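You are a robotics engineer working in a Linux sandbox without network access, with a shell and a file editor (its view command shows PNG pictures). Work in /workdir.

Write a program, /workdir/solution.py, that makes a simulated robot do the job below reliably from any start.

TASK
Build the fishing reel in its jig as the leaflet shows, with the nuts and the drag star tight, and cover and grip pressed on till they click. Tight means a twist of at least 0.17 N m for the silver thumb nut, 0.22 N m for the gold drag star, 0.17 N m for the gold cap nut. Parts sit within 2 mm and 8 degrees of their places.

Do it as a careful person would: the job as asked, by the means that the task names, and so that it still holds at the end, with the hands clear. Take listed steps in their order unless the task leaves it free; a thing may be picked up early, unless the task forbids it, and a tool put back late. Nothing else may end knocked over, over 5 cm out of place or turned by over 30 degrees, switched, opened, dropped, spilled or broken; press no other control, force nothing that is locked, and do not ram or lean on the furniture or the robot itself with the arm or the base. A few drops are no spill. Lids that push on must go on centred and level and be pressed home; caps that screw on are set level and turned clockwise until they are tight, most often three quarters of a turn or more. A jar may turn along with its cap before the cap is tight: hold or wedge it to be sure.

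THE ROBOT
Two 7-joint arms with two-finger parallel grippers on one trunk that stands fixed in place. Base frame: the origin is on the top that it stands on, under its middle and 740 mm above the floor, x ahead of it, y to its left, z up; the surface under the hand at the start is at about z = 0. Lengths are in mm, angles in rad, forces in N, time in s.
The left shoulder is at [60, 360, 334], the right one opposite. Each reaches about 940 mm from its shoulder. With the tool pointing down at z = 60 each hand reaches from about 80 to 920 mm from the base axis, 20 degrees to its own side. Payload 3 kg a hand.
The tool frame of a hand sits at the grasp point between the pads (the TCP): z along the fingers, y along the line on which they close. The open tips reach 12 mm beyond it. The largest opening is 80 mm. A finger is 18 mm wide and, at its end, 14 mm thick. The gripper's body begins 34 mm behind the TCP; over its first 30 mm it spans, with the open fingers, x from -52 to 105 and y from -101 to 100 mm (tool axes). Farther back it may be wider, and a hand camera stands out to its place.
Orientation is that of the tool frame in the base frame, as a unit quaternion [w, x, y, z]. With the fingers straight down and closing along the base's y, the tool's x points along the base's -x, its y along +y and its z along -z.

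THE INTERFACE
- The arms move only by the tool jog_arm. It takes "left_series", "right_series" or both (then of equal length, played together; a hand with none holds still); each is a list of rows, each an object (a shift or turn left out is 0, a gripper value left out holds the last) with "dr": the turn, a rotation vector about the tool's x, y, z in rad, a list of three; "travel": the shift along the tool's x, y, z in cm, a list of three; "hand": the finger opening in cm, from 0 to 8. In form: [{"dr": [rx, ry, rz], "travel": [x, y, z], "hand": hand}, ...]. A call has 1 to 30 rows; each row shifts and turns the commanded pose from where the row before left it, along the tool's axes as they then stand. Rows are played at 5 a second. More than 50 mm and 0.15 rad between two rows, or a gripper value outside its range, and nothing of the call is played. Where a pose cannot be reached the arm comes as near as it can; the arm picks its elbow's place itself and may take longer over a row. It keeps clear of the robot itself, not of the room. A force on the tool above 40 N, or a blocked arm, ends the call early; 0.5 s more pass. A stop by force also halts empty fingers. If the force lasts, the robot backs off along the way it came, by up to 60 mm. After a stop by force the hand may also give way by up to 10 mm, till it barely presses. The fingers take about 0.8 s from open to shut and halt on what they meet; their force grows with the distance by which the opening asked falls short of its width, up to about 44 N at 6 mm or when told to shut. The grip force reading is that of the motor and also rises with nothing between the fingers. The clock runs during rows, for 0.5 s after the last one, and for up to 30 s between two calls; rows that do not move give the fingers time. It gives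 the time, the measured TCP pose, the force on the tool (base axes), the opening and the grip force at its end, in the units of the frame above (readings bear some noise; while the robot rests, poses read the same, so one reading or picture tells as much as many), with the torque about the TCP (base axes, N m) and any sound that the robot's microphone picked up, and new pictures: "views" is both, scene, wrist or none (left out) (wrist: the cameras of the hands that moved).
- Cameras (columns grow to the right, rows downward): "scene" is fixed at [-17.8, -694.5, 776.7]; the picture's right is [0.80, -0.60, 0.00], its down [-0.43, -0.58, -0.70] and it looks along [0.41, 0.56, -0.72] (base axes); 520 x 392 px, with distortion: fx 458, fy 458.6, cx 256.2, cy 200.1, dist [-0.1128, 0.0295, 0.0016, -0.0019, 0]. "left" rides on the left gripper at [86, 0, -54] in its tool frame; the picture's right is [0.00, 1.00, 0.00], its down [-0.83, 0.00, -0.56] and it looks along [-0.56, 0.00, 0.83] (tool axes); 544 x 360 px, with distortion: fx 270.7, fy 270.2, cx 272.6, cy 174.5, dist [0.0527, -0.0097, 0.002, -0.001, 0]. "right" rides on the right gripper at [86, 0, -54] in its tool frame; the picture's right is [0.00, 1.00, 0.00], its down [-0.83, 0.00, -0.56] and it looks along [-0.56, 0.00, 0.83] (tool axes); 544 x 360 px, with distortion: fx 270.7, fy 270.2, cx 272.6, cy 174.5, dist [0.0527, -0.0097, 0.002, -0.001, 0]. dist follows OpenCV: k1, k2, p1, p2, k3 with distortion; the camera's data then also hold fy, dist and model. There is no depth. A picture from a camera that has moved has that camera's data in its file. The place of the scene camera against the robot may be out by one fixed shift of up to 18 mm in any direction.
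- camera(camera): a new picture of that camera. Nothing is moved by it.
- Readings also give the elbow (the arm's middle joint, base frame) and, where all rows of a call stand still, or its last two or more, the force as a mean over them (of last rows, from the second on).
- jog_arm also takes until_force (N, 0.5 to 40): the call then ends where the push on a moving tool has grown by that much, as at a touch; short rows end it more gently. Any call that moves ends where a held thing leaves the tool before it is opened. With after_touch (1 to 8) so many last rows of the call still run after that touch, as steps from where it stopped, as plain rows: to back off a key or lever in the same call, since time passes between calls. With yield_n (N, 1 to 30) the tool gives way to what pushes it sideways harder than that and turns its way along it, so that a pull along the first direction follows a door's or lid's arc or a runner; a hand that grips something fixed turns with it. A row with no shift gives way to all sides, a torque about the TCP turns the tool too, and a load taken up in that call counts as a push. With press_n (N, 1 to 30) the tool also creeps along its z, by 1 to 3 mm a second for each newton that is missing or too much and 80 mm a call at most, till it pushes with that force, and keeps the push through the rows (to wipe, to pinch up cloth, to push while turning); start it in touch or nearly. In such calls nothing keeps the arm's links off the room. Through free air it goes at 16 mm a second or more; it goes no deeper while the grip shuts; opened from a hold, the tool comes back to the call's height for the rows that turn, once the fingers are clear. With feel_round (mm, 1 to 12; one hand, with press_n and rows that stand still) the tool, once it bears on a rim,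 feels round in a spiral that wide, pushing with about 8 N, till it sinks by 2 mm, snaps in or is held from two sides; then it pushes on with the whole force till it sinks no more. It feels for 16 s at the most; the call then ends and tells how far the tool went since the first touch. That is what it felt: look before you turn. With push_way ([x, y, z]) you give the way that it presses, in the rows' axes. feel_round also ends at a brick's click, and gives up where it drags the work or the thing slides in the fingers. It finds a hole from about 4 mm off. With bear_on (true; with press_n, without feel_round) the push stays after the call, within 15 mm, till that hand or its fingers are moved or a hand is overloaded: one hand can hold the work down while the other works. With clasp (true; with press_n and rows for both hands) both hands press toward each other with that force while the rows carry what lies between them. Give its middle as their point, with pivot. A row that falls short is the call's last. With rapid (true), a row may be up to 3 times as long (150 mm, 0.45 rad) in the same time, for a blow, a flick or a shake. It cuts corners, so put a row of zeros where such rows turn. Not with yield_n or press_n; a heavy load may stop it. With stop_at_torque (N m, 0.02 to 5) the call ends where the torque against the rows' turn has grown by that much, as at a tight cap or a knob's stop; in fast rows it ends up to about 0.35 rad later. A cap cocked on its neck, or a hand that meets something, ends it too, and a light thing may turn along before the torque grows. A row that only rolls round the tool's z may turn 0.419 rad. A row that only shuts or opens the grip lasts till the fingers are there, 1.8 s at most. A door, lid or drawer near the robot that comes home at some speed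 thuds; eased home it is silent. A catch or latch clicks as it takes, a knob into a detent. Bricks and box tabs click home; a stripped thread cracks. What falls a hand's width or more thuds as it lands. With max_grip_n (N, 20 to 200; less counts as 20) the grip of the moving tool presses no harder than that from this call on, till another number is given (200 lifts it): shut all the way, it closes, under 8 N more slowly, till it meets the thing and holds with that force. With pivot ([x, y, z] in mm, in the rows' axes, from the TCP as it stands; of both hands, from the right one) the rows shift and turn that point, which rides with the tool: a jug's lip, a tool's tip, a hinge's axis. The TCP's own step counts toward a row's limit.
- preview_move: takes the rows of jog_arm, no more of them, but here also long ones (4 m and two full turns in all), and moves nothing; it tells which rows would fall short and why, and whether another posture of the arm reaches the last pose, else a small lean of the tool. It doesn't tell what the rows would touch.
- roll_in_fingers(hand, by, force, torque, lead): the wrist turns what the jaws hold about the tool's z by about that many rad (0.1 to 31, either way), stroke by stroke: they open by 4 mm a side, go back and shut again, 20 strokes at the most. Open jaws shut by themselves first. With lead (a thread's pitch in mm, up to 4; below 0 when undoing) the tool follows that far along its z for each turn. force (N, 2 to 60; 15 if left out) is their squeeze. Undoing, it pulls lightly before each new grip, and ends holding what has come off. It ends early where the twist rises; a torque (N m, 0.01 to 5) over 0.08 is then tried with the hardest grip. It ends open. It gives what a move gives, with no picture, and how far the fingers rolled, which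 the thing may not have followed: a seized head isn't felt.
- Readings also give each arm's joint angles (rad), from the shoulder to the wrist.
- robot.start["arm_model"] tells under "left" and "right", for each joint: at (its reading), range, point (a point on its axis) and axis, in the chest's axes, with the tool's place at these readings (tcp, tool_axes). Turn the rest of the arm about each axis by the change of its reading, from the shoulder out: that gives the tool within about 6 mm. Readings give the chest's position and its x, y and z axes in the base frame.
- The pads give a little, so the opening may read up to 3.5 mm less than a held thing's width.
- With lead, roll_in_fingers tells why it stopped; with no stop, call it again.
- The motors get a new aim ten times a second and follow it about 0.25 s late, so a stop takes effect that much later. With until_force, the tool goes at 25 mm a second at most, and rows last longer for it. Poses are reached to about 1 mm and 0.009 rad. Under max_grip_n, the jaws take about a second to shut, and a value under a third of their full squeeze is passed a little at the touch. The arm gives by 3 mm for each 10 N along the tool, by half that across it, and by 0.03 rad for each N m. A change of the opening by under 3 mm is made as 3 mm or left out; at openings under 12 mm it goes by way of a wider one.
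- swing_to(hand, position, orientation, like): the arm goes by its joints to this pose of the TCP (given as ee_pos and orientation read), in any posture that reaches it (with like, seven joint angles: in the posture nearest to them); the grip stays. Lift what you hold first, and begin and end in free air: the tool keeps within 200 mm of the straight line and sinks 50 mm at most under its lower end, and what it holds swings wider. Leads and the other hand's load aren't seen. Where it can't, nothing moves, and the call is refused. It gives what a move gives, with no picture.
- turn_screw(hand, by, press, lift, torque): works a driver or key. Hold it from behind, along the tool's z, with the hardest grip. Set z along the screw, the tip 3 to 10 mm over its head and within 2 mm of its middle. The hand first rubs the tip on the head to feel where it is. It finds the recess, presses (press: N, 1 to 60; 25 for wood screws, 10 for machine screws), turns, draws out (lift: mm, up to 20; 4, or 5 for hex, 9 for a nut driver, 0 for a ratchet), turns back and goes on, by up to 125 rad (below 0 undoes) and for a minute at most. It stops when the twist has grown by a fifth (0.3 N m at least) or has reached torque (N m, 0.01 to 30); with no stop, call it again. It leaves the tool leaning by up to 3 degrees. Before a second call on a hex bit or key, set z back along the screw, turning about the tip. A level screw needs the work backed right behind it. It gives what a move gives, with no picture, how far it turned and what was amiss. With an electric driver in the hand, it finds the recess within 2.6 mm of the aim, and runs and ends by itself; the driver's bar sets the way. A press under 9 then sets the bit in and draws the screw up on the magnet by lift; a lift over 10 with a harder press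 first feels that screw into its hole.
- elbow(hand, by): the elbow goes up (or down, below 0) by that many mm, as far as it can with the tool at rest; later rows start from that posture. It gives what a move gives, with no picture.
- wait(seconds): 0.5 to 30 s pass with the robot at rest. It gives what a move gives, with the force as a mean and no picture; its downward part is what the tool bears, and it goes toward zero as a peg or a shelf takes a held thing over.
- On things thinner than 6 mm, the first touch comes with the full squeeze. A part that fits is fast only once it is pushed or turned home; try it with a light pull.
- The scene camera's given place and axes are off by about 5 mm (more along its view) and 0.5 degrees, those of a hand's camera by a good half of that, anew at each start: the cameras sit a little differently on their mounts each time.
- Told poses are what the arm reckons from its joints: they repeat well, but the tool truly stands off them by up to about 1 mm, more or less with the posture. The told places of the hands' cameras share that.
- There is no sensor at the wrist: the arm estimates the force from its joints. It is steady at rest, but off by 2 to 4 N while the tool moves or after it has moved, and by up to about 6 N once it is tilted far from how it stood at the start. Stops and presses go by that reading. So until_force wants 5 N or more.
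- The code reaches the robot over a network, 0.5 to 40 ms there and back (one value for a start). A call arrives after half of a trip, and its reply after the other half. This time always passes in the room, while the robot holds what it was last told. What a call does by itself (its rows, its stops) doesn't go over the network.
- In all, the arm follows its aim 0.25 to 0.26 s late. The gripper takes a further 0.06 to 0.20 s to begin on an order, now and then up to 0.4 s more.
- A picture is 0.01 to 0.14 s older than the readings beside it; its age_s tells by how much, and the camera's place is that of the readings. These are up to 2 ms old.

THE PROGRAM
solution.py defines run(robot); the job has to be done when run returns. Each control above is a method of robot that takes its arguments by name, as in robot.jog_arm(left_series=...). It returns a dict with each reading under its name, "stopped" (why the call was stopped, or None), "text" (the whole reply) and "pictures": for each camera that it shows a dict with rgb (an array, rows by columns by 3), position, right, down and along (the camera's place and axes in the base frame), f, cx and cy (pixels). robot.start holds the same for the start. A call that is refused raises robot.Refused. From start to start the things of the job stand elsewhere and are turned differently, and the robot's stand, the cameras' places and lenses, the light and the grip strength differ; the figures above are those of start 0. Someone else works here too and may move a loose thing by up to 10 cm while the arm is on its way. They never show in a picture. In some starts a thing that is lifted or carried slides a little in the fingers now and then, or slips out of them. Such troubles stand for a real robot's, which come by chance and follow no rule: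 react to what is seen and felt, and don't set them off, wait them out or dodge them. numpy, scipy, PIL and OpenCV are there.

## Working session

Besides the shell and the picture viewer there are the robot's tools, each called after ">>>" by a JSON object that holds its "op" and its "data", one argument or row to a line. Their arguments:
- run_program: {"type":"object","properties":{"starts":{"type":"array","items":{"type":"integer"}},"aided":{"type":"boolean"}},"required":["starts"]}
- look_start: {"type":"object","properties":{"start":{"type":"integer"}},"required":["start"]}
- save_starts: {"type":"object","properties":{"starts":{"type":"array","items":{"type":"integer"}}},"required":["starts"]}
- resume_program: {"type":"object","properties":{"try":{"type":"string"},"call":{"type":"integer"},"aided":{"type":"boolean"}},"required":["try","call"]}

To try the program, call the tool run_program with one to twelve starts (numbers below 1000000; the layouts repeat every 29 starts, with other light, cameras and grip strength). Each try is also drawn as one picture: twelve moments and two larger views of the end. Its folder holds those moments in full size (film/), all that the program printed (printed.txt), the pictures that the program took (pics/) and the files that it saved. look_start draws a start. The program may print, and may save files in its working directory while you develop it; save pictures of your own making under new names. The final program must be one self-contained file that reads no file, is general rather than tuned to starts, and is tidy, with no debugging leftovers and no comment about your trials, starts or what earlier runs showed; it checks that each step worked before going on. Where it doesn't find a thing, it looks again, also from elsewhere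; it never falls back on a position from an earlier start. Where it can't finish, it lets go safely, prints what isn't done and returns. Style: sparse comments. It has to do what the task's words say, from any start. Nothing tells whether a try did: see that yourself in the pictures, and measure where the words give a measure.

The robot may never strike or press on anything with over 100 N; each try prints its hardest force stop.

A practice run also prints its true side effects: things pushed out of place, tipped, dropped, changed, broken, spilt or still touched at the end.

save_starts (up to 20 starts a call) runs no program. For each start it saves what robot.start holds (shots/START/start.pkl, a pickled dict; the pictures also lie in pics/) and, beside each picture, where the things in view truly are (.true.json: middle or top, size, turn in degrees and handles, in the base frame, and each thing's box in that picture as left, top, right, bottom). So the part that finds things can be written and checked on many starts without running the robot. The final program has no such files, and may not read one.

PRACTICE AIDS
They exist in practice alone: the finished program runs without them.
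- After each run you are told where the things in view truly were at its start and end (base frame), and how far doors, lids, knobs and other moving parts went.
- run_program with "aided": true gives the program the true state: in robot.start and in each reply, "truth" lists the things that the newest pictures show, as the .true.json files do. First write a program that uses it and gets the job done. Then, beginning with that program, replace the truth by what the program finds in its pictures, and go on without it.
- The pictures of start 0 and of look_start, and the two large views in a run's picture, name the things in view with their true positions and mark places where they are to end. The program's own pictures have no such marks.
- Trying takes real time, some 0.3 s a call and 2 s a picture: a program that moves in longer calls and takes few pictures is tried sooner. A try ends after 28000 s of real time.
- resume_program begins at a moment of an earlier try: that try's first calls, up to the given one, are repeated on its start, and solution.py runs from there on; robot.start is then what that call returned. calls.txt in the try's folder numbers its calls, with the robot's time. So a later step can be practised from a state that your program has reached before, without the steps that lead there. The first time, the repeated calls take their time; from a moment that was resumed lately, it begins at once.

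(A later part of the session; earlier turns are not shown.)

```bash
cd /workdir/dev; cat geo.py shape.py parts.py steps.py
```

```text
from collections import namedtuple
from functools import cache, cached_property, reduce
from itertools import product

import cv2
import numpy as np
from scipy import ndimage
from scipy.optimize import linear_sum_assignment
from scipy.sparse.csgraph import dijkstra
from scipy.spatial import ConvexHull, cKDTree
from scipy.spatial.transform import Rotation

X, Y, Z = np.eye(3)
DOWN = np.diag([-1.0, 1.0, -1.0])
deg = np.radians


def unit(v):
    return v / np.maximum(np.linalg.norm(v, axis=-1, keepdims=True), 1e-9)


def wrap(a, period=2 * np.pi):
    return (a + period / 2) % period - period / 2


def skew(v):
    return np.array([[0, -v[2], v[1]], [v[2], 0, -v[0]], [-v[1], v[0], 0]])


def turn(v):
    return Rotation.from_rotvec(np.array(v, float)).as_matrix()


def rotvec(rot):
    return Rotation.from_matrix(rot).as_rotvec()


def align(a, b):
    """The smallest turn that takes the direction a to b."""
    axis = np.cross(a, b)
    angle = np.arctan2(np.linalg.norm(axis), np.dot(a, b))
    return turn(unit(axis if axis.any() else np.cross(a, [0.6, 0.8, 0.1])) * angle)


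def pose(place=(0, 0, 0), rot=np.eye(3)):
    t = np.tile(np.eye(4), (*np.broadcast_shapes(np.shape(place)[:-1], rot.shape[:-2]), 1, 1))
    t[..., :3, :3], t[..., :3, 3] = rot, place
    return t


def spin(angle):
    return pose(rot=turn(np.multiply.outer(angle, Z)))


def inv(t):
    return np.linalg.inv(t)


def apply(t, points):
    return points @ t[:3, :3].T + t[:3, 3]


def shifted(t, by):
    return pose(t[..., :3, 3] + by, t[..., :3, :3])


def tilt_of(t):
    return np.arccos(np.clip(t[..., 2, 2], -1, 1))


def yaw_of(t):
    return np.arctan2(t[1, 0] - t[0, 1], t[0, 0] + t[1, 1])


def lattice(*axes):
    return np.stack(np.meshgrid(*axes, indexing="ij"), -1).astype(float)
GOLD, SILVER, BLACK, BRAID, WOOD, OTHER = range(6)
OUTLOOKS = np.array([[np.sqrt(1 - z * z) * np.cos(2.39996 * i), np.sqrt(1 - z * z) * np.sin(2.39996 * i), z]
                     for i, z in enumerate(np.linspace(-1, 1, 240))])


def circle(r, x=0.0, y=0.0):
    a = np.linspace(0, 2 * np.pi, int(np.clip(4 * r, 20, 120)), endpoint=False)
    return np.c_[x + r * np.cos(a), y + r * np.sin(a)]


def oblong(dx, dy, x=0.0, y=0.0):
    return np.array([[-dx, -dy], [dx, -dy], [dx, dy], [-dx, dy]]) / 2 + [x, y]


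def hull(*outlines):
    return cv2.convexHull(np.vstack(outlines).astype(np.float32))[:, 0].astype(float)


def prism(material, outline, foot, top):
    return material, outline, np.array([[0.0, foot], [0.0, top]])


def lathe(material, *profile, at=(0.0, 0.0)):
    """A turned body from (radius, height) pairs, bottom first."""
    widest = max(r for r, _ in profile)
    return material, circle(widest, *at), np.array(profile, float) - [widest, 0]


def rod(material, radius, foot, top, at=(0.0, 0.0)):
    return lathe(material, (radius, foot), (radius, top), at=at)


class Shape:
    """A body made of upright convex solids; one without a material cuts a hole."""

    def __init__(self, *solids, cell=0.5, detail=90):
        self.cell, self.detail, self.slab = cell, detail, int(solids[0][0] == WOOD)
        self.clouds = [np.vstack([np.c_[o + grow * unit(o - o.mean(0)), np.full(len(o), z)] for grow, z in profile[k:k + 2]])
                       for material, o, profile in solids if material is not None for k in range(len(profile) - 1)]
        corners = np.vstack(self.clouds)
        wrapping = ConvexHull(corners)
        self.corners, self.facets = corners[wrapping.vertices], np.unique(wrapping.equations.round(3), axis=0)
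        self.low, self.high = corners.min(0), corners.max(0)
        self.middle, self.radius = (self.low + self.high) / 2, np.linalg.norm(self.high - self.low) / 2
        self.origin = self.low - 2 * cell
        self.grid = np.full(np.ceil((self.high - self.low) / cell).astype(int) + 4, -1, np.int8)
        x, y, z = (self.origin[i] + (np.arange(n) + 0.5) * cell for i, n in enumerate(self.grid.shape))
        rows = []
        for material, outline, profile in solids:
            sides = np.c_[np.roll(outline, -1, 0) - outline, np.zeros(len(outline))]
            normals = unit(np.cross(sides, Z))
            outside = reduce(np.maximum, ((x[:, None] - p[0]) * n[0] + (y - p[1]) * n[1] for p, n in zip(outline, normals)))
            grown = np.interp(z, profile[:, 1], profile[:, 0], -np.inf, -np.inf)
            self.grid[outside[..., None] < grown] = -1 if material is None else material
            rows += self.edges_of(outline, sides, normals, profile, -1 if material is None else 1)
        self.keep_open_edges(np.array(rows))
        self.sample_skin()
        self.sketches = {}

    @cached_property
    def rests(self):
        """The directions that point down when the body lies still on a flat top."""
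        centre = self.origin + (np.argwhere(self.grid >= 0).mean(0) + 0.5) * self.cell
        normals, levels = self.facets[:, :3], self.facets[:, 3]
        feet = centre - (normals @ centre + levels)[:, None] * normals
        return unit(normals[(feet @ normals.T + levels).max(1) < 0.05])

    def material(self, points):
        index = np.clip(((points - self.origin) / self.cell).astype(int), 0, np.array(self.grid.shape) - 1)
        return self.grid[index[..., 0], index[..., 1], index[..., 2]]

    def edges_of(self, outline, sides, normals, profile, sign):
        """Rows of point, tangent, the two faces' normals, sharpness and length."""
        def spread(length):
            n = max(1, round(length / (3 * self.cell)))
            return [((i + 0.5) / n, length / n) for i in range(n)]

        rises = np.diff(profile, axis=0)
        slopes = np.vstack([[0, -1], unit(rises[:, ::-1] * [1, -1]), [0, 1]])
        rows, round_one = [], np.ptp(profile[:, 0]) > 0
        for start, side, normal, before in zip(np.c_[outline, 0 * outline[:, 0]], sides, normals, np.roll(normals, 1, 0)):
            faces, last = (sign * slopes @ [n, Z] for n in (normal, before))
            for k, level in enumerate(profile @ [normal, Z]):
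                size = 1 + round_one * profile[k, 0] / (np.ptp(outline[:, 0]) / 2)
                rows += [[*(start + t * side + level), *unit(side), *faces[k], *faces[k + 1], 1, length * size]
                         for t, length in spread(np.linalg.norm(side))]
            for k in np.flatnonzero(rises[:, 1] > 0):
                foot, way = np.array([profile[k], rises[k]]) @ [unit(normal + before), Z]
                rows += [[*(start + foot + t * way), *unit(way), *faces[k + 1], *last[k + 1], normal @ before < 0.75, length]
                         for t, length in spread(np.linalg.norm(way))]
        return rows

    def keep_open_edges(self, rows):
        point, a, b, sharp = rows[:, :3], rows[:, 6:9].copy(), rows[:, 9:12].copy(), rows[:, 12] > 0
        lap = np.where(sharp, (a * b).sum(1), 0)[:, None]
        a, b = (1.3 * self.cell * (p - lap * q) / (1 - lap ** 2) for p, q in ((a, b), (b, a)))
        around = np.array([self.material(point + i * a + j * b) for i in (-1, 1) for j in (-1, 1)])
        count = (around >= 0).sum(0)
        for which, odd_one, flip in ((3, around[1] < 0, 6), (3, around[2] < 0, 9), (1, around[1] >= 0, 9), (1, around[2] >= 0, 6)):
            rows[(count == which) & odd_one & sharp, flip:flip + 3] *= -1
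        mixed = (count == 2) & (around.max(0) != np.where(around < 0, 9, around).min(0))
        keep = np.where(sharp, (count % 2 == 1) | mixed, (around[0] >= 0) & (around[3] < 0))
        self.point, self.tangent, self.face_a, self.face_b = np.split(rows[keep, :12], 4, 1)
        self.sharp, self.length, self.inner = sharp[keep], rows[keep, 13], (sharp & (count > 1))[keep]

    def sample_skin(self):
        solid = self.grid >= 0
        points = self.origin + (np.argwhere(solid & ~ndimage.binary_erosion(solid)) + 0.5) * self.cell
        spacing = max(1.5, self.cell * np.sqrt(len(points) / 1500))
        mixed = np.random.default_rng(0).permutation(len(points))
        _, keep, count = np.unique(points[mixed] // spacing, axis=0, return_index=True, return_counts=True)
        self.skin, self.skin_area = points[mixed[keep]], count * self.cell ** 2
        offsets = np.argwhere(np.ones((5, 5, 5))) - 2
        self.skin_normal = unit((self.material(self.skin[:, None] + offsets * self.cell) < 0) @ offsets.astype(float))
        self.skin_material = self.material(self.skin)
        rims = self.point[self.sharp & ~self.inner]
        shell = np.vstack([rims[np.unique(rims // (4 * self.cell), axis=0, return_index=True)[1]],
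                           self.skin[np.unique(self.skin // 3.5, axis=0, return_index=True)[1]]])
        self.shell = shell[shell[:, 2] > self.clouds[0][:, 2].max() + 1] if self.slab else shell

    def hides(self, points, eye):
        """Whether the body stands between these points and the eye, all in its own frame."""
        way = unit(eye - points)
        with np.errstate(divide="ignore", invalid="ignore"):
            a, b = (self.low - points) / way, (self.high - points) / way
        near = np.maximum(np.nanmax(np.minimum(a, b), 1), 0)
        far = np.minimum(np.nanmin(np.maximum(a, b), 1), np.linalg.norm(eye - points, axis=1))
        hit = near < far
        if hit.any():
            steps = np.linspace(0, 1, int(np.clip((far - near)[hit].max() / 1.5, 3, 60)))
            along = near[hit, None] + (far - near)[hit, None] * steps
            hit[hit] = (self.material(points[hit, None] + along[..., None] * way[hit, None]) >= 0).any(1)
        return hit

    def seen_edges(self, eye):
        """The edge points in view, and which of them lie on an outline."""
        way = eye - self.point
        a, b = (way * self.face_a).sum(1) > 0, (way * self.face_b).sum(1) > 0
        index = np.flatnonzero(np.where(self.inner, a & b, np.where(self.sharp, a | b, a != b)))
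        off = self.point[index] + 1.6 * self.cell * unit(self.face_a[index] + self.face_b[index])
        index = index[~self.hides(off, eye)]
        return index, (a != b)[index]

    def seen_skin(self, eye):
        """The skin points in view, and the area that each one shows."""
        facing = (unit(eye - self.skin) * self.skin_normal).sum(1)
        index = np.flatnonzero(facing > 0.1)
        index = index[~self.hides(self.skin[index] + 2.5 * self.cell * self.skin_normal[index], eye)]
        return index, (facing * self.skin_area)[index]

    def sketch(self, outlook):
        """A few skin and edge points as seen from one of the outlooks: point, normal or tangent, material, weight."""
        if outlook not in self.sketches:
            eye, rows = self.middle + (250 + self.radius) * OUTLOOKS[outlook], []
            skin, area = self.seen_skin(eye)
            edges, outline = self.seen_edges(eye)
            length = self.length[edges] * np.linalg.norm(np.cross(self.tangent[edges], OUTLOOKS[outlook]), axis=1)
            for table, weight in ((np.c_[self.skin, self.skin_normal, self.skin_material][skin], area),
                                  (np.c_[self.point, self.tangent, self.length][edges], length * 3 * self.cell * (1 + outline))):
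                picks = np.searchsorted(np.cumsum(weight), (np.arange(self.detail) + 0.5) / self.detail * weight.sum())
                rows.append(np.c_[table[picks], np.full(self.detail, weight.sum() / self.detail)])
            self.sketches[outlook] = np.vstack(rows).astype(np.float32)
        return self.sketches[outlook]
def polar(r, angle):
    return r * np.cos(deg(angle)), r * np.sin(deg(angle))


LONG_RODS, SHORT_RODS = [polar(44, 110), polar(44, -110)], [polar(44, 30), polar(44, -30)]
SHAFT, PIN, TUBES = (-25.0, 0.0), (62.0, 0.0), [(0.0, 22.0), (0.0, -22.0)]
STAR_ARMS = [hull(circle(3.6, 9, 0), circle(4.3, 22.7, 0)) @ turn(Z * a)[:2, :2].T for a in deg(np.arange(0, 360, 72))]


def bore(top, at=(0.0, 0.0), radius=3.1, chamfer=1.5):
    return lathe(None, (radius + chamfer, 0), (radius, chamfer), (radius, top - chamfer), (radius + chamfer, top), at=at)


SOLIDS = {
    "bush": [lathe(GOLD, (7.3, 0), (7.3, 6.7), (11, 6.7), (11, 16)), lathe(None, (3.3, 0), (3.3, 14.3), (5, 16))],
    "spool": [lathe(SILVER, (3, 0), (3, 5.2), (35.5, 5.2), (35.5, 7.2), (28.7, 10.2), (28.7, 61.5), (35.5, 65), (35.5, 67)),
              rod(BRAID, 28.7, 10.2, 61.5), lathe(None, (28.3, 62.7), (34, 67)),
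              lathe(SILVER, (7.2, 62.7), (7.2, 71.8), (3.1, 71.8), (3.1, 91.5))],
    "pillar": [rod(SILVER, 6.5, 0, 64), bore(64)],
    "foot": [*(rod(SILVER, 6.5, 0, 64, at) for at in TUBES), prism(SILVER, oblong(5, 44, 3), 20, 44),
             prism(SILVER, oblong(12, 20, 11), 24, 40), prism(SILVER, oblong(3.5, 91.5, 17.7), 23, 41),
             *(bore(64, at) for at in TUBES)],
    "head plate": [rod(BLACK, 52, 0, 10), rod(GOLD, 52, 4, 6), rod(SILVER, 6, 10, 59, SHAFT), prism(SILVER, oblong(7.8, 5.8, *SHAFT), 59, 66),
                   rod(SILVER, 2.8, 66, 75, SHAFT), *(rod(None, 2.9, 0, 10, at) for at in LONG_RODS + SHORT_RODS + [(0, 0)])],
    "nut": [lathe(SILVER, (7, 0), (7, 4), (12.6, 4), (12.6, 14)), rod(None, 2.7, 0, 14)],
    "gear": [rod(GOLD, 16.7, 0, 10), bore(10, radius=6.2, chamfer=1)],
    "pinion": [rod(SILVER, 6.5, 0, 12), bore(12, radius=3.2, chamfer=1)],
    "black washer": [rod(BLACK, 15, 0, 2.5), rod(None, 6.1, 0, 2.5)],
    "steel washer": [rod(SILVER, 15, 0, 3), rod(None, 6.3, 0, 3)],
    "sleeve": [lathe(SILVER, (15, 0), (15, 2), (9, 2), (9, 17)), rod(None, 6, 0, 17)],
    "cover": [prism(BLACK, hull(circle(21.4), circle(11.2, 25)), 0, 25), prism(None, hull(circle(19), circle(9, 25)), 0, 22),
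              rod(None, 9.4, 0, 25)],
    "star": [rod(GOLD, 10.4, 0, 11.7), *(prism(GOLD, arm, 2, 10.7) for arm in STAR_ARMS), rod(None, 5.8, 0, 12)],
    "crank": [prism(SILVER, hull(circle(9, -15), circle(9, *PIN)), 0, 8), prism(None, oblong(8.3, 6.3), 0, 8),
              rod(SILVER, 2.8, 8, 29.5, PIN)],
    "cap": [lathe(GOLD, (12.4, 0), (12.4, 10.3), (9.2, 14)), rod(None, 3, 0, 10)],
    "grip": [lathe(BLACK, (7.5, 0), (7.5, 5), (11, 5), (13.4, 8), (13.4, 28), (9.4, 32)), rod(None, 3.1, 0, 24)],
    "jig": [prism(WOOD, hull(*(circle(6, x, y) for x in (-66.5, 66.5) for y in (-66.5, 66.5))), 0, 18),
            rod(BLACK, 51.8, 18, 27), rod(None, 7.8, 20, 27), *(rod(SILVER, 2.7, 27, 110, at) for at in LONG_RODS),
            *(rod(SILVER, 2.7, 27, 97.5, at) for at in SHORT_RODS),
            *(rod(SILVER, 6.1, 18, 24.3, polar(59, a)) for a in (45, 135, 225, 315))],
    "left board": [prism(WOOD, oblong(220, 320), 0, 10), prism(WOOD, oblong(8, 16, -61, 100), 10, 33),
                   rod(WOOD, 10, 10, 18, (-70, -125)), rod(WOOD, 11, 10, 24, (55, 110)),
                   *(rod(WOOD, 2.4, 10, 22, at) for at in ((-72, -60.5), (-72, -5.5), (-78, 78), (-78, 122)))],
    "right board": [prism(WOOD, oblong(220, 320), 0, 10), *(prism(WOOD, oblong(26, 8, 68, y), 10, 18) for y in (-100, -64)),
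                    *(lathe(WOOD, (10, 10), (10, 18), (4.5, 18), (4.5, 22), at=(-5, y)) for y in (125, 55, -15)),
                    rod(WOOD, 2.5, 10, 15, (-75, 125))],
    "post": [rod(BLACK, 51, 0, 75), prism(BLACK, oblong(112, 60, 20), 75, 108), prism(BLACK, oblong(90, 56, -55), 100, 400)],
    "arm base": [prism(OTHER, hull(circle(72), oblong(26, 192, -8), oblong(2, 136, -140)), 0, 27),
                 prism(OTHER, hull(circle(66), oblong(40, 160, -30), oblong(2, 130, -140)), 27, 80)],
    "leaflet": [prism(OTHER, np.array([[0.0, 0], [193, 0], [134, 265]]), -210, 210)],
}

SEATS = {"pillar": (0, [(-72, -60.5, 10), (-72, -5.5, 10)]), "steel washer": (1, [(-5, 55, 18)]),
         "black washer": (1, [(-5, 125, 18), (-5, -15, 18)])}
LARGE = ["spool", "head plate", "foot", "crank", "cover", "star"]
SMALL = ["bush", "gear", "cap", "pillar", "pillar", "nut", "nut", "pinion", "steel washer", "sleeve",
         "black washer", "black washer", "grip"]


@cache
def shape_of(kind):
    coarse = {"post": 3.0, "arm base": 3.0, "leaflet": 4.0, "left board": 1.0, "right board": 1.0}
    return Shape(*SOLIDS[kind], cell=coarse.get(kind, 0.5), detail=500 if kind in ("jig", *coarse) else 90)
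# A line along which the pads may close on a part, and the directions from which they may do so.
Site = namedtuple("Site", "at width low high azimuths cost", defaults=((0,), 0.0))
AROUND, ACROSS = tuple(range(0, 360, 20)), (0, 180)
SITES = {
    "bush": [Site((0, 0), 22, 6.7, 16)],
    "spool": [Site((0, 0), 6.2, 72, 91), Site((0, 0), 71, 65, 67, cost=3)],
    "pillar": [Site((0, 0), 13, 40, 64)],
    "foot": [Site((0, 0), 57, 40, 64, ACROSS), *(Site(at, 13, 44, 64, AROUND, 4) for at in TUBES)],
    "head plate": [Site(SHAFT, 12, 25, 57, AROUND)],
    "nut": [Site((0, 0), 25, 4, 14)],
    "gear": [Site((0, 0), 34, 0, 10)],
    "pinion": [Site((0, 0), 13.6, 0, 12)],
    "black washer": [Site((0, 0), 30, 0, 2.5)],
    "steel washer": [Site((0, 0), 30, 0, 3)],
    "sleeve": [Site((0, 0), 18, 2, 17)],
    "cover": [Site((0, 0), 43, 5, 25, ACROSS), Site((0, 0), 43, 5, 25, (20, 160, 200, 340), 1)],
    "star": [Site((7, 0), 52, 2, 10.7, ACROSS)],
    "crank": [*(Site((x, 0), 18, 0, 8, ACROSS, abs(x - 14) / 15) for x in (14, 0, 32)), Site(PIN, 5.6, 10, 29, AROUND, 5)],
    "cap": [Site((0, 0), 24.8, 0, 10.3)],
    "grip": [Site((0, 0), 26.8, 8, 28)],
}
SPINS = {"foot": 1, "head plate": 1, "cover": 1, "crank": 1, "star": 5}
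REVERSIBLE = ("pillar", "foot", "gear", "pinion", "black washer", "steel washer")

# The leaflet's steps. Heights are over the bench: where the part ends, and where it first meets its host.
Step = namedtuple("Step", "kind host at seat entry lean drop finish", defaults=(0, 0, None))
STEPS = [
    Step("bush", "jig", (0, 0), 21, 27.5, -8),
    Step("spool", "jig", (0, 0), 24.3, 37, 15),
    Step("foot", "jig", (polar(44, 30)[0], 0), 27.6, 97.5, 60, 50),
    *(Step("pillar", "jig", at, 27.6, 111, 15, 25) for at in LONG_RODS),
    Step("head plate", "jig", (0, 0), 91.7, 116, 15),
    *(Step("nut", "head plate", at, 101.7, 111, finish="screw") for at in LONG_RODS),
    Step("pinion", "head plate", (0, 0), 101.7, 116, 30, 3),
    Step("gear", "head plate", SHAFT, 101.7, 150, 30, 20),
    Step("black washer", "head plate", SHAFT, 111.7, 150, 30, 15),
    Step("steel washer", "head plate", SHAFT, 114.2, 150, 30, 15),
    Step("black washer", "head plate", SHAFT, 117, 150, 30, 15),
    Step("sleeve", "head plate", SHAFT, 119.5, 150, 30, 10),
    Step("cover", "head plate", SHAFT, 101.7, 116, 15, finish="click"),
    Step("star", "head plate", SHAFT, 137, 150, finish="screw"),
    Step("crank", "head plate", SHAFT, 150.7, 157.7, 15),
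    Step("cap", "head plate", SHAFT, 158.7, 166.7, finish="screw"),
    Step("grip", "crank", PIN, 158.7, 180.2, finish="click"),
]


def usual_down(kind):
    return X if kind == "foot" else -Z


@cache
def twins(kind, spins=None):
    """The turns of a part's own frame that leave it looking the same."""
    turns = spin(np.linspace(0, 2 * np.pi, spins or SPINS.get(kind, 36), endpoint=False))
    flip = pose(Z * shape_of(kind).high[2], turn(X * np.pi))
    return np.vstack([turns, flip @ turns]) if kind in REVERSIBLE else turns
```

```bash
cd /workdir/dev; cat view.py hand.py kin.py room.py
```

```text
def sample(image, pixels, how=cv2.INTER_LINEAR):
    return cv2.remap(image, pixels.astype(np.float32), None, how, borderMode=cv2.BORDER_REPLICATE)


def blur(image, sigma):
    return cv2.GaussianBlur(image.astype(np.float32), (0, 0), sigma)


def above(value, level, width):
    return np.clip((value - level) / (2 * width) + 0.5, 0, 1)


def white_of(picture):
    """The camera's colour cast, read from the open grey fingers in the picture's corners."""
    corners = np.log(blur(picture["rgb"], 1.5) + 6)[-25:, np.r_[:60, -60:0]].reshape(-1, 3)
    grey = corners[corners.mean(1) >= np.median(corners.mean(1))].mean(0)
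    return np.exp(np.clip(grey - grey.mean(), -0.12, 0.12)).astype(np.float32)


class View:
    """One picture of a hand camera."""

    def __init__(self, picture, hand, tool, gap, mount, white):
        self.hand, self.tool, self.gap, self.mount = hand, tool, gap, mount
        self.rgb, self.white = picture["rgb"], white
        self.size = np.array(self.rgb.shape[1::-1])
        self.focal = np.array([picture["f"], picture.get("fy", picture["f"])])
        self.centre = np.array([picture["cx"], picture["cy"]])
        self.dist = np.array(picture.get("dist", np.zeros(5)), float)
        axes = Rotation.from_matrix(np.c_[picture["right"], picture["down"], picture["along"]]).as_matrix()
        self.told = pose(picture["position"], axes)
        self.tone = np.log(blur(self.rgb, 0.6) / white + 14) @ np.float32([[0.33, 1.3, 0.6], [0.34, -1.3, 0.6], [0.33, 0, -1.2]])
        self.bare = np.pad(np.ones(self.size[::-1] - 4, np.uint8), 2)
        self.free = self.bare

    @property
    def frame(self):
        return self.told @ self.mount

    @property
    def eye(self):
        return self.frame[:3, 3]

    def project(self, points):
        return self.pixels(apply(inv(self.frame), points))

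    def pixels(self, p):
        depth = np.maximum(p[..., 2], 1e-3)
        x, y = np.clip(p[..., 0] / depth, -1.5, 1.5), np.clip(p[..., 1] / depth, -1.5, 1.5)
        k1, k2, p1, p2, k3 = self.dist.tolist()
        r = x * x + y * y
        radial = 1 + r * (k1 + r * (k2 + r * k3))
        bent = [x * radial + 2 * p1 * x * y + p2 * (r + 2 * x * x), y * radial + 2 * p2 * x * y + p1 * (r + 2 * y * y)]
        return np.stack(bent, -1) * self.focal.astype(p.dtype) + self.centre.astype(p.dtype)

    def rays(self, pixels):
        plain = (np.reshape(pixels, (-1, 1, 2)).astype(float) - self.centre) / self.focal
        plain = cv2.undistortPoints(plain, np.eye(3), self.dist)[:, 0]
        return unit(np.c_[plain, np.ones(len(plain))]) @ self.frame[:3, :3].T

    def cells(self, pixels):
        """Row and column of each pixel; those outside the picture get its rim, which is never free."""
        index = np.clip(pixels + 0.5, 0, self.size - 1).astype(np.int32)
        return index[..., 1], index[..., 0]

    def frames(self, points, radius=0.0):
        """Whether balls round these points reach into the picture."""
        p = apply(inv(self.frame), points)
        return (np.abs(p[..., :2]) < p[..., 2:] * self.size / self.focal / 2 + radius).all(-1) & (p[..., 2] > 0)

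    def shows(self, points):
        return (self.free[self.cells(self.project(points))] > 0) & self.frames(points)

    def cover(self, mask, points, margin):
        """Blank the outline of a convex cloud of points."""
        p = apply(inv(self.frame), points)
        if not self.frames(points).all():
            ends = p[::max(1, len(p) // 8)]
            p = np.vstack([p, np.linspace(ends[:, None], ends[None], 25).reshape(-1, 3)])
        p = p[p[:, 2] > 5]
        if len(p):
            outline = cv2.convexHull(np.round(self.pixels(p)).astype(np.int32))
            cv2.fillConvexPoly(mask, outline, 0)
            if margin:
                cv2.polylines(mask, [outline], True, 0, 2 * margin)

    def screen(self, things, target=None):
        """Leave out the pixels of these things, or only of their pieces that may hide the target."""
        self.free = self.bare.copy()
        limit, level = (np.linalg.norm(target.middle - self.eye), target.points[:, 2].min() + 2) if target else (np.inf, -np.inf)
        for thing in things:
            if thing.kind.endswith("board") or not self.frames(thing.middle, 1.5 * thing.shape.radius):
                continue
            for cloud in thing.shape.clouds[thing.shape.slab:]:
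                cloud = apply(thing.pose, cloud)
                if np.linalg.norm(cloud.mean(0) - self.eye) < limit and cloud[:, 2].max() > level:
                    self.cover(self.free, cloud, round(1.5 + thing.shape.cell))

    @cached_property
    def evidence(self):
        """Per pixel, from -100 to 100: each material facing up and facing aside, then edges of 8 slants."""
        light = np.log(blur(self.rgb, 0.6) / self.white + 8)
        red, blue, light = light[..., 0] - light[..., 1], light[..., 2] - light[..., 1], light.mean(2)
        mat = above(-red, 0.08, 0.03) * above(red, -0.45, 0.1) * above(blue, -0.3, 0.05)
        wood = above(red, 0.1, 0.03) * above(-blue, 0.2, 0.04) * above(blue, -0.6, 0.05)
        ground = (mat + wood)[::4, ::4] + 1e-3
        level = blur(ground * (light - 0.33 * wood)[::4, ::4], 10) / blur(ground, 10)
        light = light - cv2.resize(level, self.size)
        grey = above(-np.hypot(red + 0.01, np.minimum(blue, np.maximum(blue - 0.08, 0))), -0.085, 0.035)
        bright, dark = above(light, 0.6, 0.15), above(-light, 0.75, 0.25)
        gold = above(red, -0.03, 0.05) * np.maximum(above(-blue, 0.6, 0.06), above(-blue, 0.17, 0.05) * above(light, 0.72, 0.08))
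        braid = above(-red, 0.45, 0.1)
        silver = np.maximum(grey * above(light, 0.2, 0.15), bright * (1 - gold) * above(blue, -0.17, 0.04))
        black = np.maximum(grey * above(-light, -0.7, 0.15), 0.8 * dark * (1 - gold) * (1 - braid))
        plain = (mat + wood) * above(light - 0.33 * wood, -0.3, 0.15)
        maps = [2 * gold - 1, np.maximum(2 * gold - 1, 0.6 * dark - 0.6),
                2 * silver - 1, np.maximum(grey, silver) * 0.8 - 0.2 * plain - np.maximum(gold, braid),
                2 * black - 1, 2 * black - 1, 2 * braid - 1, np.maximum(2 * braid - 1, dark - 1),
                wood - mat, np.maximum(wood - mat, dark - 1), 1 - 2 * mat, 1 - 2 * (mat + wood)]
        across, down = (cv2.Sobel(self.tone, -1, i, 1 - i, scale=0.125) for i in (1, 0))
        xx, xy, yy = ((a * b).sum(2) for a, b in ((across, across), (across, down), (down, down)))
        for angle in np.arange(8) * np.pi / 8:
            c, s = np.float32([np.cos(angle), np.sin(angle)])
            steep = np.sqrt(np.maximum(c * c * xx + 2 * c * s * xy + s * s * yy, 0))
            steep = np.maximum(steep - 1.2 * np.sqrt(np.maximum(xx + yy - steep ** 2, 0)) - 0.015, 0)
            maps.append(1.6 * blur(steep / (steep + 0.08), 0.6) - 0.35)
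        return np.dstack([(100 * np.clip(layer, -1, 1)).astype(np.int8) for layer in maps])

    def edge_offsets(self, pixels, normals, reach):
        """Distance along each normal to the likeliest edge, and how strong that edge is."""
        steps = np.arange(-reach - 1, reach + 1.1, 0.5)
        across = normals[:, ::-1] * [1, -1]
        line = pixels[:, None] + steps[:, None] * normals[:, None]
        profile = sum(sample(self.tone, line + s * across[:, None], cv2.INTER_CUBIC) for s in (-1, 0, 1)) / 3
        slope = np.linalg.norm(profile[:, 2:] - profile[:, :-2], axis=2)
        left, mid, right = slope[:, :-2], slope[:, 1:-1], slope[:, 2:]
        steps = steps[2:-2]
        merit = np.where((mid >= left) & (mid >= right), mid / (mid + 0.15), 0) * np.exp(-0.7 * (steps / reach) ** 2)
        pick = np.arange(len(pixels)), merit.argmax(1)
        shift = 0.25 * (right[pick] - left[pick]) / np.maximum(2 * mid[pick] - left[pick] - right[pick], 1e-6)
        return steps[pick[1]] + np.clip(shift, -0.25, 0.25), mid[pick] * (merit[pick] > 0)
CAMERA, CAMERA_AXIS = np.array([86.0, 0, -54]), unit(np.array([-0.563, 0, 0.826]))

# Boxes in the tool frame: middle, half sizes, pitch. A finger's y counts from its pad.
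BODY_BOXES = [((0, 0, -44), (18.5, 103, 10), 0), ((0, 0, -65), (21, 104, 11), 0), ((0, 0, -97), (25, 104, 21), 0),
              ((-40, 0, -64), (13, 16.5, 19), 0), ((93, 0, -67), (13, 13, 13), -0.6), ((55, 0, -86), (33, 5, 5), -0.35),
              ((0, 22, -143), (46, 70, 28), 0)]
FINGER_BOXES = [((0, 7.8, 2.1), (9.2, 7.8, 10.1), 0), ((0, 15, -14), (10, 7, 6), 0), ((0, 19, -27), (10.5, 7, 7), 0)]
CORNERS = np.argwhere(np.ones((2, 2, 2))) * 2.0 - 1
BODY_CORNERS = np.vstack([CORNERS * half @ turn(Y * pitch).T + middle for middle, half, pitch in BODY_BOXES])


def box_distance(points, boxes):
    least = np.full(points.shape[:-1], np.inf, np.float32)
    for middle, half, pitch in boxes:
        x, y, z = (points[..., i] - np.float32(middle[i]) for i in range(3))
        if pitch:
            c, s = np.float32([np.cos(pitch), np.sin(pitch)])
            x, z = c * x - s * z, s * x + c * z
        x, y, z = (np.abs(v) - np.float32(h) for v, h in zip((x, y, z), half))
        outside = np.sqrt(np.maximum(x, 0) ** 2 + np.maximum(y, 0) ** 2 + np.maximum(z, 0) ** 2)
        least = np.minimum(least, outside + np.minimum(np.maximum(np.maximum(x, y), z), 0))
    return least


def hand_distance(points, gap):
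    """Distance of points in the tool frame from the hand."""
    beside = points.copy()
    beside[..., 1] = np.abs(points[..., 1]) - gap / 2
    return np.minimum(box_distance(points, BODY_BOXES), box_distance(beside, FINGER_BOXES))


def finger_clouds(gap):
    return [(CORNERS * half + middle + Y * gap / 2) * [1, side, 1] for middle, half, _ in FINGER_BOXES for side in (1, -1)]


def into_tools(tools, points):
    return ((points - tools[:, None, :3, 3]) @ tools[:, :3, :3]).astype(np.float32)


def from_tools(tools, points):
    return points @ tools[:, :3, :3].mT + tools[:, None, :3, 3]


def link_balls(chain, q):
    """The arm as balls: the first 6 stand with the base, then come upper arm, elbow, forearm and wrist."""
    tool, p, a = chain.forward(q)
    shoulder, elbow, wrist = p[:, 0], p[:, 3], p[:, 4]
    foot, bend = shoulder * [1, 1, 0], wrist + unit(a[:, 4]) * ((elbow - wrist) * a[:, 4]).sum(1, keepdims=True)
    balls = [(foot + [-10, 0, 30], 88), (foot + Z * 100, 75), (foot + Z * 175, 62), (foot + Z * 250, 68),
             (shoulder + 55 * a[:, 1], 66), (shoulder - 55 * a[:, 1], 66)]
    balls += [(shoulder + t * (p[:, 2] - shoulder), 64) for t in (0.35, 0.6, 0.85)]
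    balls += [(elbow + s * a[:, 3], 62) for s in (-50, 50)]
    balls += [(wrist + t * (bend - wrist), 60) for t in (0.9, 0.7, 0.5, 0.3)]
    balls += [(wrist + s * a[:, 5], 54) for s in (-45, 45)]
    balls += [(tool[:, :3, 3] - d * tool[:, :3, 2], 48) for d in (185, 240)]
    return tool, np.stack([b[0] for b in balls], 1), np.array([b[1] for b in balls], float)


def view_poses(target, distances, slopes, headings):
    """Tool poses whose camera looks at the target, sloping from the vertical."""
    tools = []
    for distance, slope, heading in product(distances, slopes, headings):
        rot = turn(Z * deg(heading)) @ turn(Y * (np.arcsin(-CAMERA_AXIS[0]) - deg(slope))) @ DOWN
        tools.append(pose(target - rot @ (CAMERA + distance * CAMERA_AXIS), rot))
    return np.array(tools)
class Chain:
    """Kinematics of one arm, for batches of postures."""

    def __init__(self, model, chest_pos, chest_axes):
        axes = np.array(chest_axes, float)
        self.at = np.array(model["at"])
        self.low, self.high = np.array(model["range"]).T
        self.point = np.array(model["point"]) @ axes + chest_pos
        self.axis = unit(np.array(model["axis"]) @ axes)
        self.tool = pose(np.array(model["tcp"]) @ axes + chest_pos, (np.array(model["tool_axes"]) @ axes).T)

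    def forward(self, q):
        """Tool poses, and the place and axis of each joint."""
        q = np.atleast_2d(q)
        rot, shift = np.tile(np.eye(3), (len(q), 1, 1)), np.zeros((len(q), 3))
        points, axes = [], []
        for j in range(7):
            points.append(rot @ self.point[j] + shift)
            axes.append(rot @ self.axis[j])
            k, a = skew(self.axis[j]), (q[:, j] - self.at[j])[:, None, None]
            rot = rot @ (np.eye(3) + np.sin(a) * k + (1 - np.cos(a)) * (k @ k))
            shift = points[-1] - rot @ self.point[j]
        tool = np.tile(np.eye(4), (len(q), 1, 1))
        tool[:, :3, :3] = rot @ self.tool[:3, :3]
        tool[:, :3, 3] = rot @ self.tool[:3, 3] + shift
        return tool, np.stack(points, 1), np.stack(axes, 1)

    def slack(self, q):
        return np.minimum(q - self.low, self.high - q)

    def solve(self, goals, seed=None, swivel=None, rounds=45):
        """Postures for tool poses and their distance from the joint stops (below 0: out of reach)."""
        goals = np.reshape(goals, (-1, 4, 4))
        q = self.guess(goals, swivel) if seed is None else np.array(np.broadcast_to(seed, (len(goals), 7)))
        for i in range(rounds):
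            tool, points, axes = self.forward(q)
            miss = np.hstack([(goals[:, :3, 3] - tool[:, :3, 3]) / 300, rotvec(goals[:, :3, :3] @ tool[:, :3, :3].mT)])
            jac = np.concatenate([np.cross(axes, tool[:, None, :3, 3] - points) / 300, axes], 2).mT
            ease = np.clip(self.slack(q) / 0.25, 0.02, 1)[:, :, None]
            inverse = ease * jac.mT @ np.linalg.inv(jac @ (ease * jac.mT) + 1e-4 * np.eye(6))
            wish = np.zeros_like(q)
            if i < rounds - 6:
                wish = 0.5 * (np.exp((self.low - q) / 0.2) - np.exp((q - self.high) / 0.2))
                if swivel is not None:
                    wish[:, 2] += 0.3 * (swivel - q[:, 2])
            step = wish + (inverse @ (miss - (jac @ wish[..., None])[..., 0])[..., None])[..., 0]
            step /= np.maximum(1, np.abs(step).max(1, keepdims=True) / 0.35)
            q = np.clip(q + step, self.low, self.high)
        return q, np.where(np.linalg.norm(miss, axis=1) < 0.002, self.slack(q).min(1), -1)

    def guess(self, goals, swivel):
        reach = goals[:, :3, 3] - 200 * goals[:, :3, 2] - self.point[0]
        q = np.tile([0, -0.2, 0, 2.3, 0, 1.1, 0.0], (len(goals), 1))
        q[:, 0] = np.arctan2(reach[:, 1], np.maximum(reach[:, 0], 30)) * self.axis[0, 2] - 0.8 * swivel
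        q[:, 2] = swivel
        tool, _, axes = self.forward(q)
        x, want = tool[:, :3, 0], goals[:, :3, 0]
        roll = np.arctan2((np.cross(x, want) * axes[:, 6]).sum(1), (x * want).sum(1))
        middle = (self.low[6] + self.high[6]) / 2
        q[:, 6] = np.clip(middle + wrap(roll - middle), self.low[6] + 0.1, self.high[6] - 0.1)
        return q
def within(points, cloud, margin):
    """Those of the points that lie in the box round the cloud."""
    for axis in (2, 1, 0):
        points = points[(points[:, axis] > cloud[..., axis].min() - margin) & (points[:, axis] < cloud[..., axis].max() + margin)]
    return points


class Thing:
    def __init__(self, kind, place, score=0.0):
        self.kind, self.shape, self.pose, self.score = kind, shape_of(kind), place, score
        self.moves = 0

    @property
    def middle(self):
        return apply(self.pose, self.shape.middle)

    @property
    def points(self):
        return apply(self.pose, self.shape.shell)

    def touches(self, other):
        return (np.linalg.norm(self.middle - other.middle) < self.shape.radius + other.shape.radius + 3
                and cKDTree(other.points).query(self.points[::2], distance_upper_bound=3.5)[0].min() < 3.5)

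    def meets(self, other):
        """Whether a good part of either body lies within the other's outline."""
        return any((apply(inv(b.pose) @ a.pose, a.shape.skin[::5]) @ b.shape.facets[:, :3].T + b.shape.facets[:, 3] < 3)
                   .all(1).mean() > 0.3 for a, b in ((self, other), (other, self)) if np.linalg.norm(a.middle - b.middle) < 90)


class Room:
    """What is known to stand on the bench."""

    def __init__(self):
        self.jig = self.leaflet = None
        self.trunk, self.boards, self.parts, self.built = [Thing("post", pose())], [], [], []
        self.mat = np.array([[0.0, -500], [630, 590]])

    def things(self, without=()):
        return [t for t in (self.jig, self.leaflet, *self.trunk, *self.boards, *self.parts, *self.built)
                if t and t not in without]

    def seats(self, kind):
        board, spots = SEATS.get(kind, (0, []))
        return apply(self.boards[board].pose, np.reshape(spots, (-1, 3)))

    def floor(self, points, margin=0.0):
        """Height of the flat top under each point."""
        height = np.zeros(points.shape[:-1])
        for slab in filter(None, (*self.boards, self.jig)):
            (dx, dy, top), local = slab.shape.clouds[0].max(0), np.abs(apply(inv(slab.pose), points))
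            height = np.maximum(height, top * ((local[..., 0] < dx + margin) & (local[..., 1] < dy + margin)))
        return height

    def plain_floor(self, thing, same):
        """The height on which a thing must rest squarely, if it has nothing to lean on."""
        for seat in self.seats(thing.kind):
            if np.linalg.norm(thing.middle - thing.shape.middle - seat) < 3.5:
                return None if any(thing.touches(t) for t in self.parts if t is not same) else seat[2]
        heights = np.r_[self.floor(thing.points, 2), self.floor(thing.points, -2)]
        if np.ptp(heights) == 0 and not any(thing.touches(t) for t in self.things([same])):
            return heights[0]

    def wall_distance(self, points):
        return np.minimum(self.mat[1, 0] - points[..., 0], self.mat[1, 1] - points[..., 1])

    def on_bench(self, points):
        return ((points[..., :2] > self.mat[0]) & (points[..., :2] < self.mat[1])).all(-1)

    def points(self, without=()):
        return np.vstack([thing.points for thing in self.things(without)])

    def hand_room(self, tools, gap, points, cap=20.0):
        """For each tool pose: the hand's distance from things and walls, and its height over the flat tops."""
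        room, over = np.full((2, len(tools)), cap)
        for boxes, corners, spare in ((BODY_BOXES, BODY_CORNERS, 1), (FINGER_BOXES, np.vstack(finger_clouds(gap)), 0)):
            corners = from_tools(tools, corners)
            over = np.minimum(over, (corners[..., 2] - self.floor(corners, 2)).min(1) - spare)
            room = np.minimum(room, self.wall_distance(corners).min(1) - 5)
            around = within(points, corners, cap)
            for i in range(0, len(tools) if len(around) else 0, 16):
                near = within(around, corners[i:i + 16], cap)
                if len(near):
                    near = into_tools(tools[i:i + 16], near[::2] if spare and len(near) > 600 else near)
                    if not spare:
                        near[..., 1] = np.abs(near[..., 1]) - gap / 2
                    room[i:i + 16] = np.minimum(room[i:i + 16], box_distance(near, boxes).min(1) - spare)
        return room, over
```

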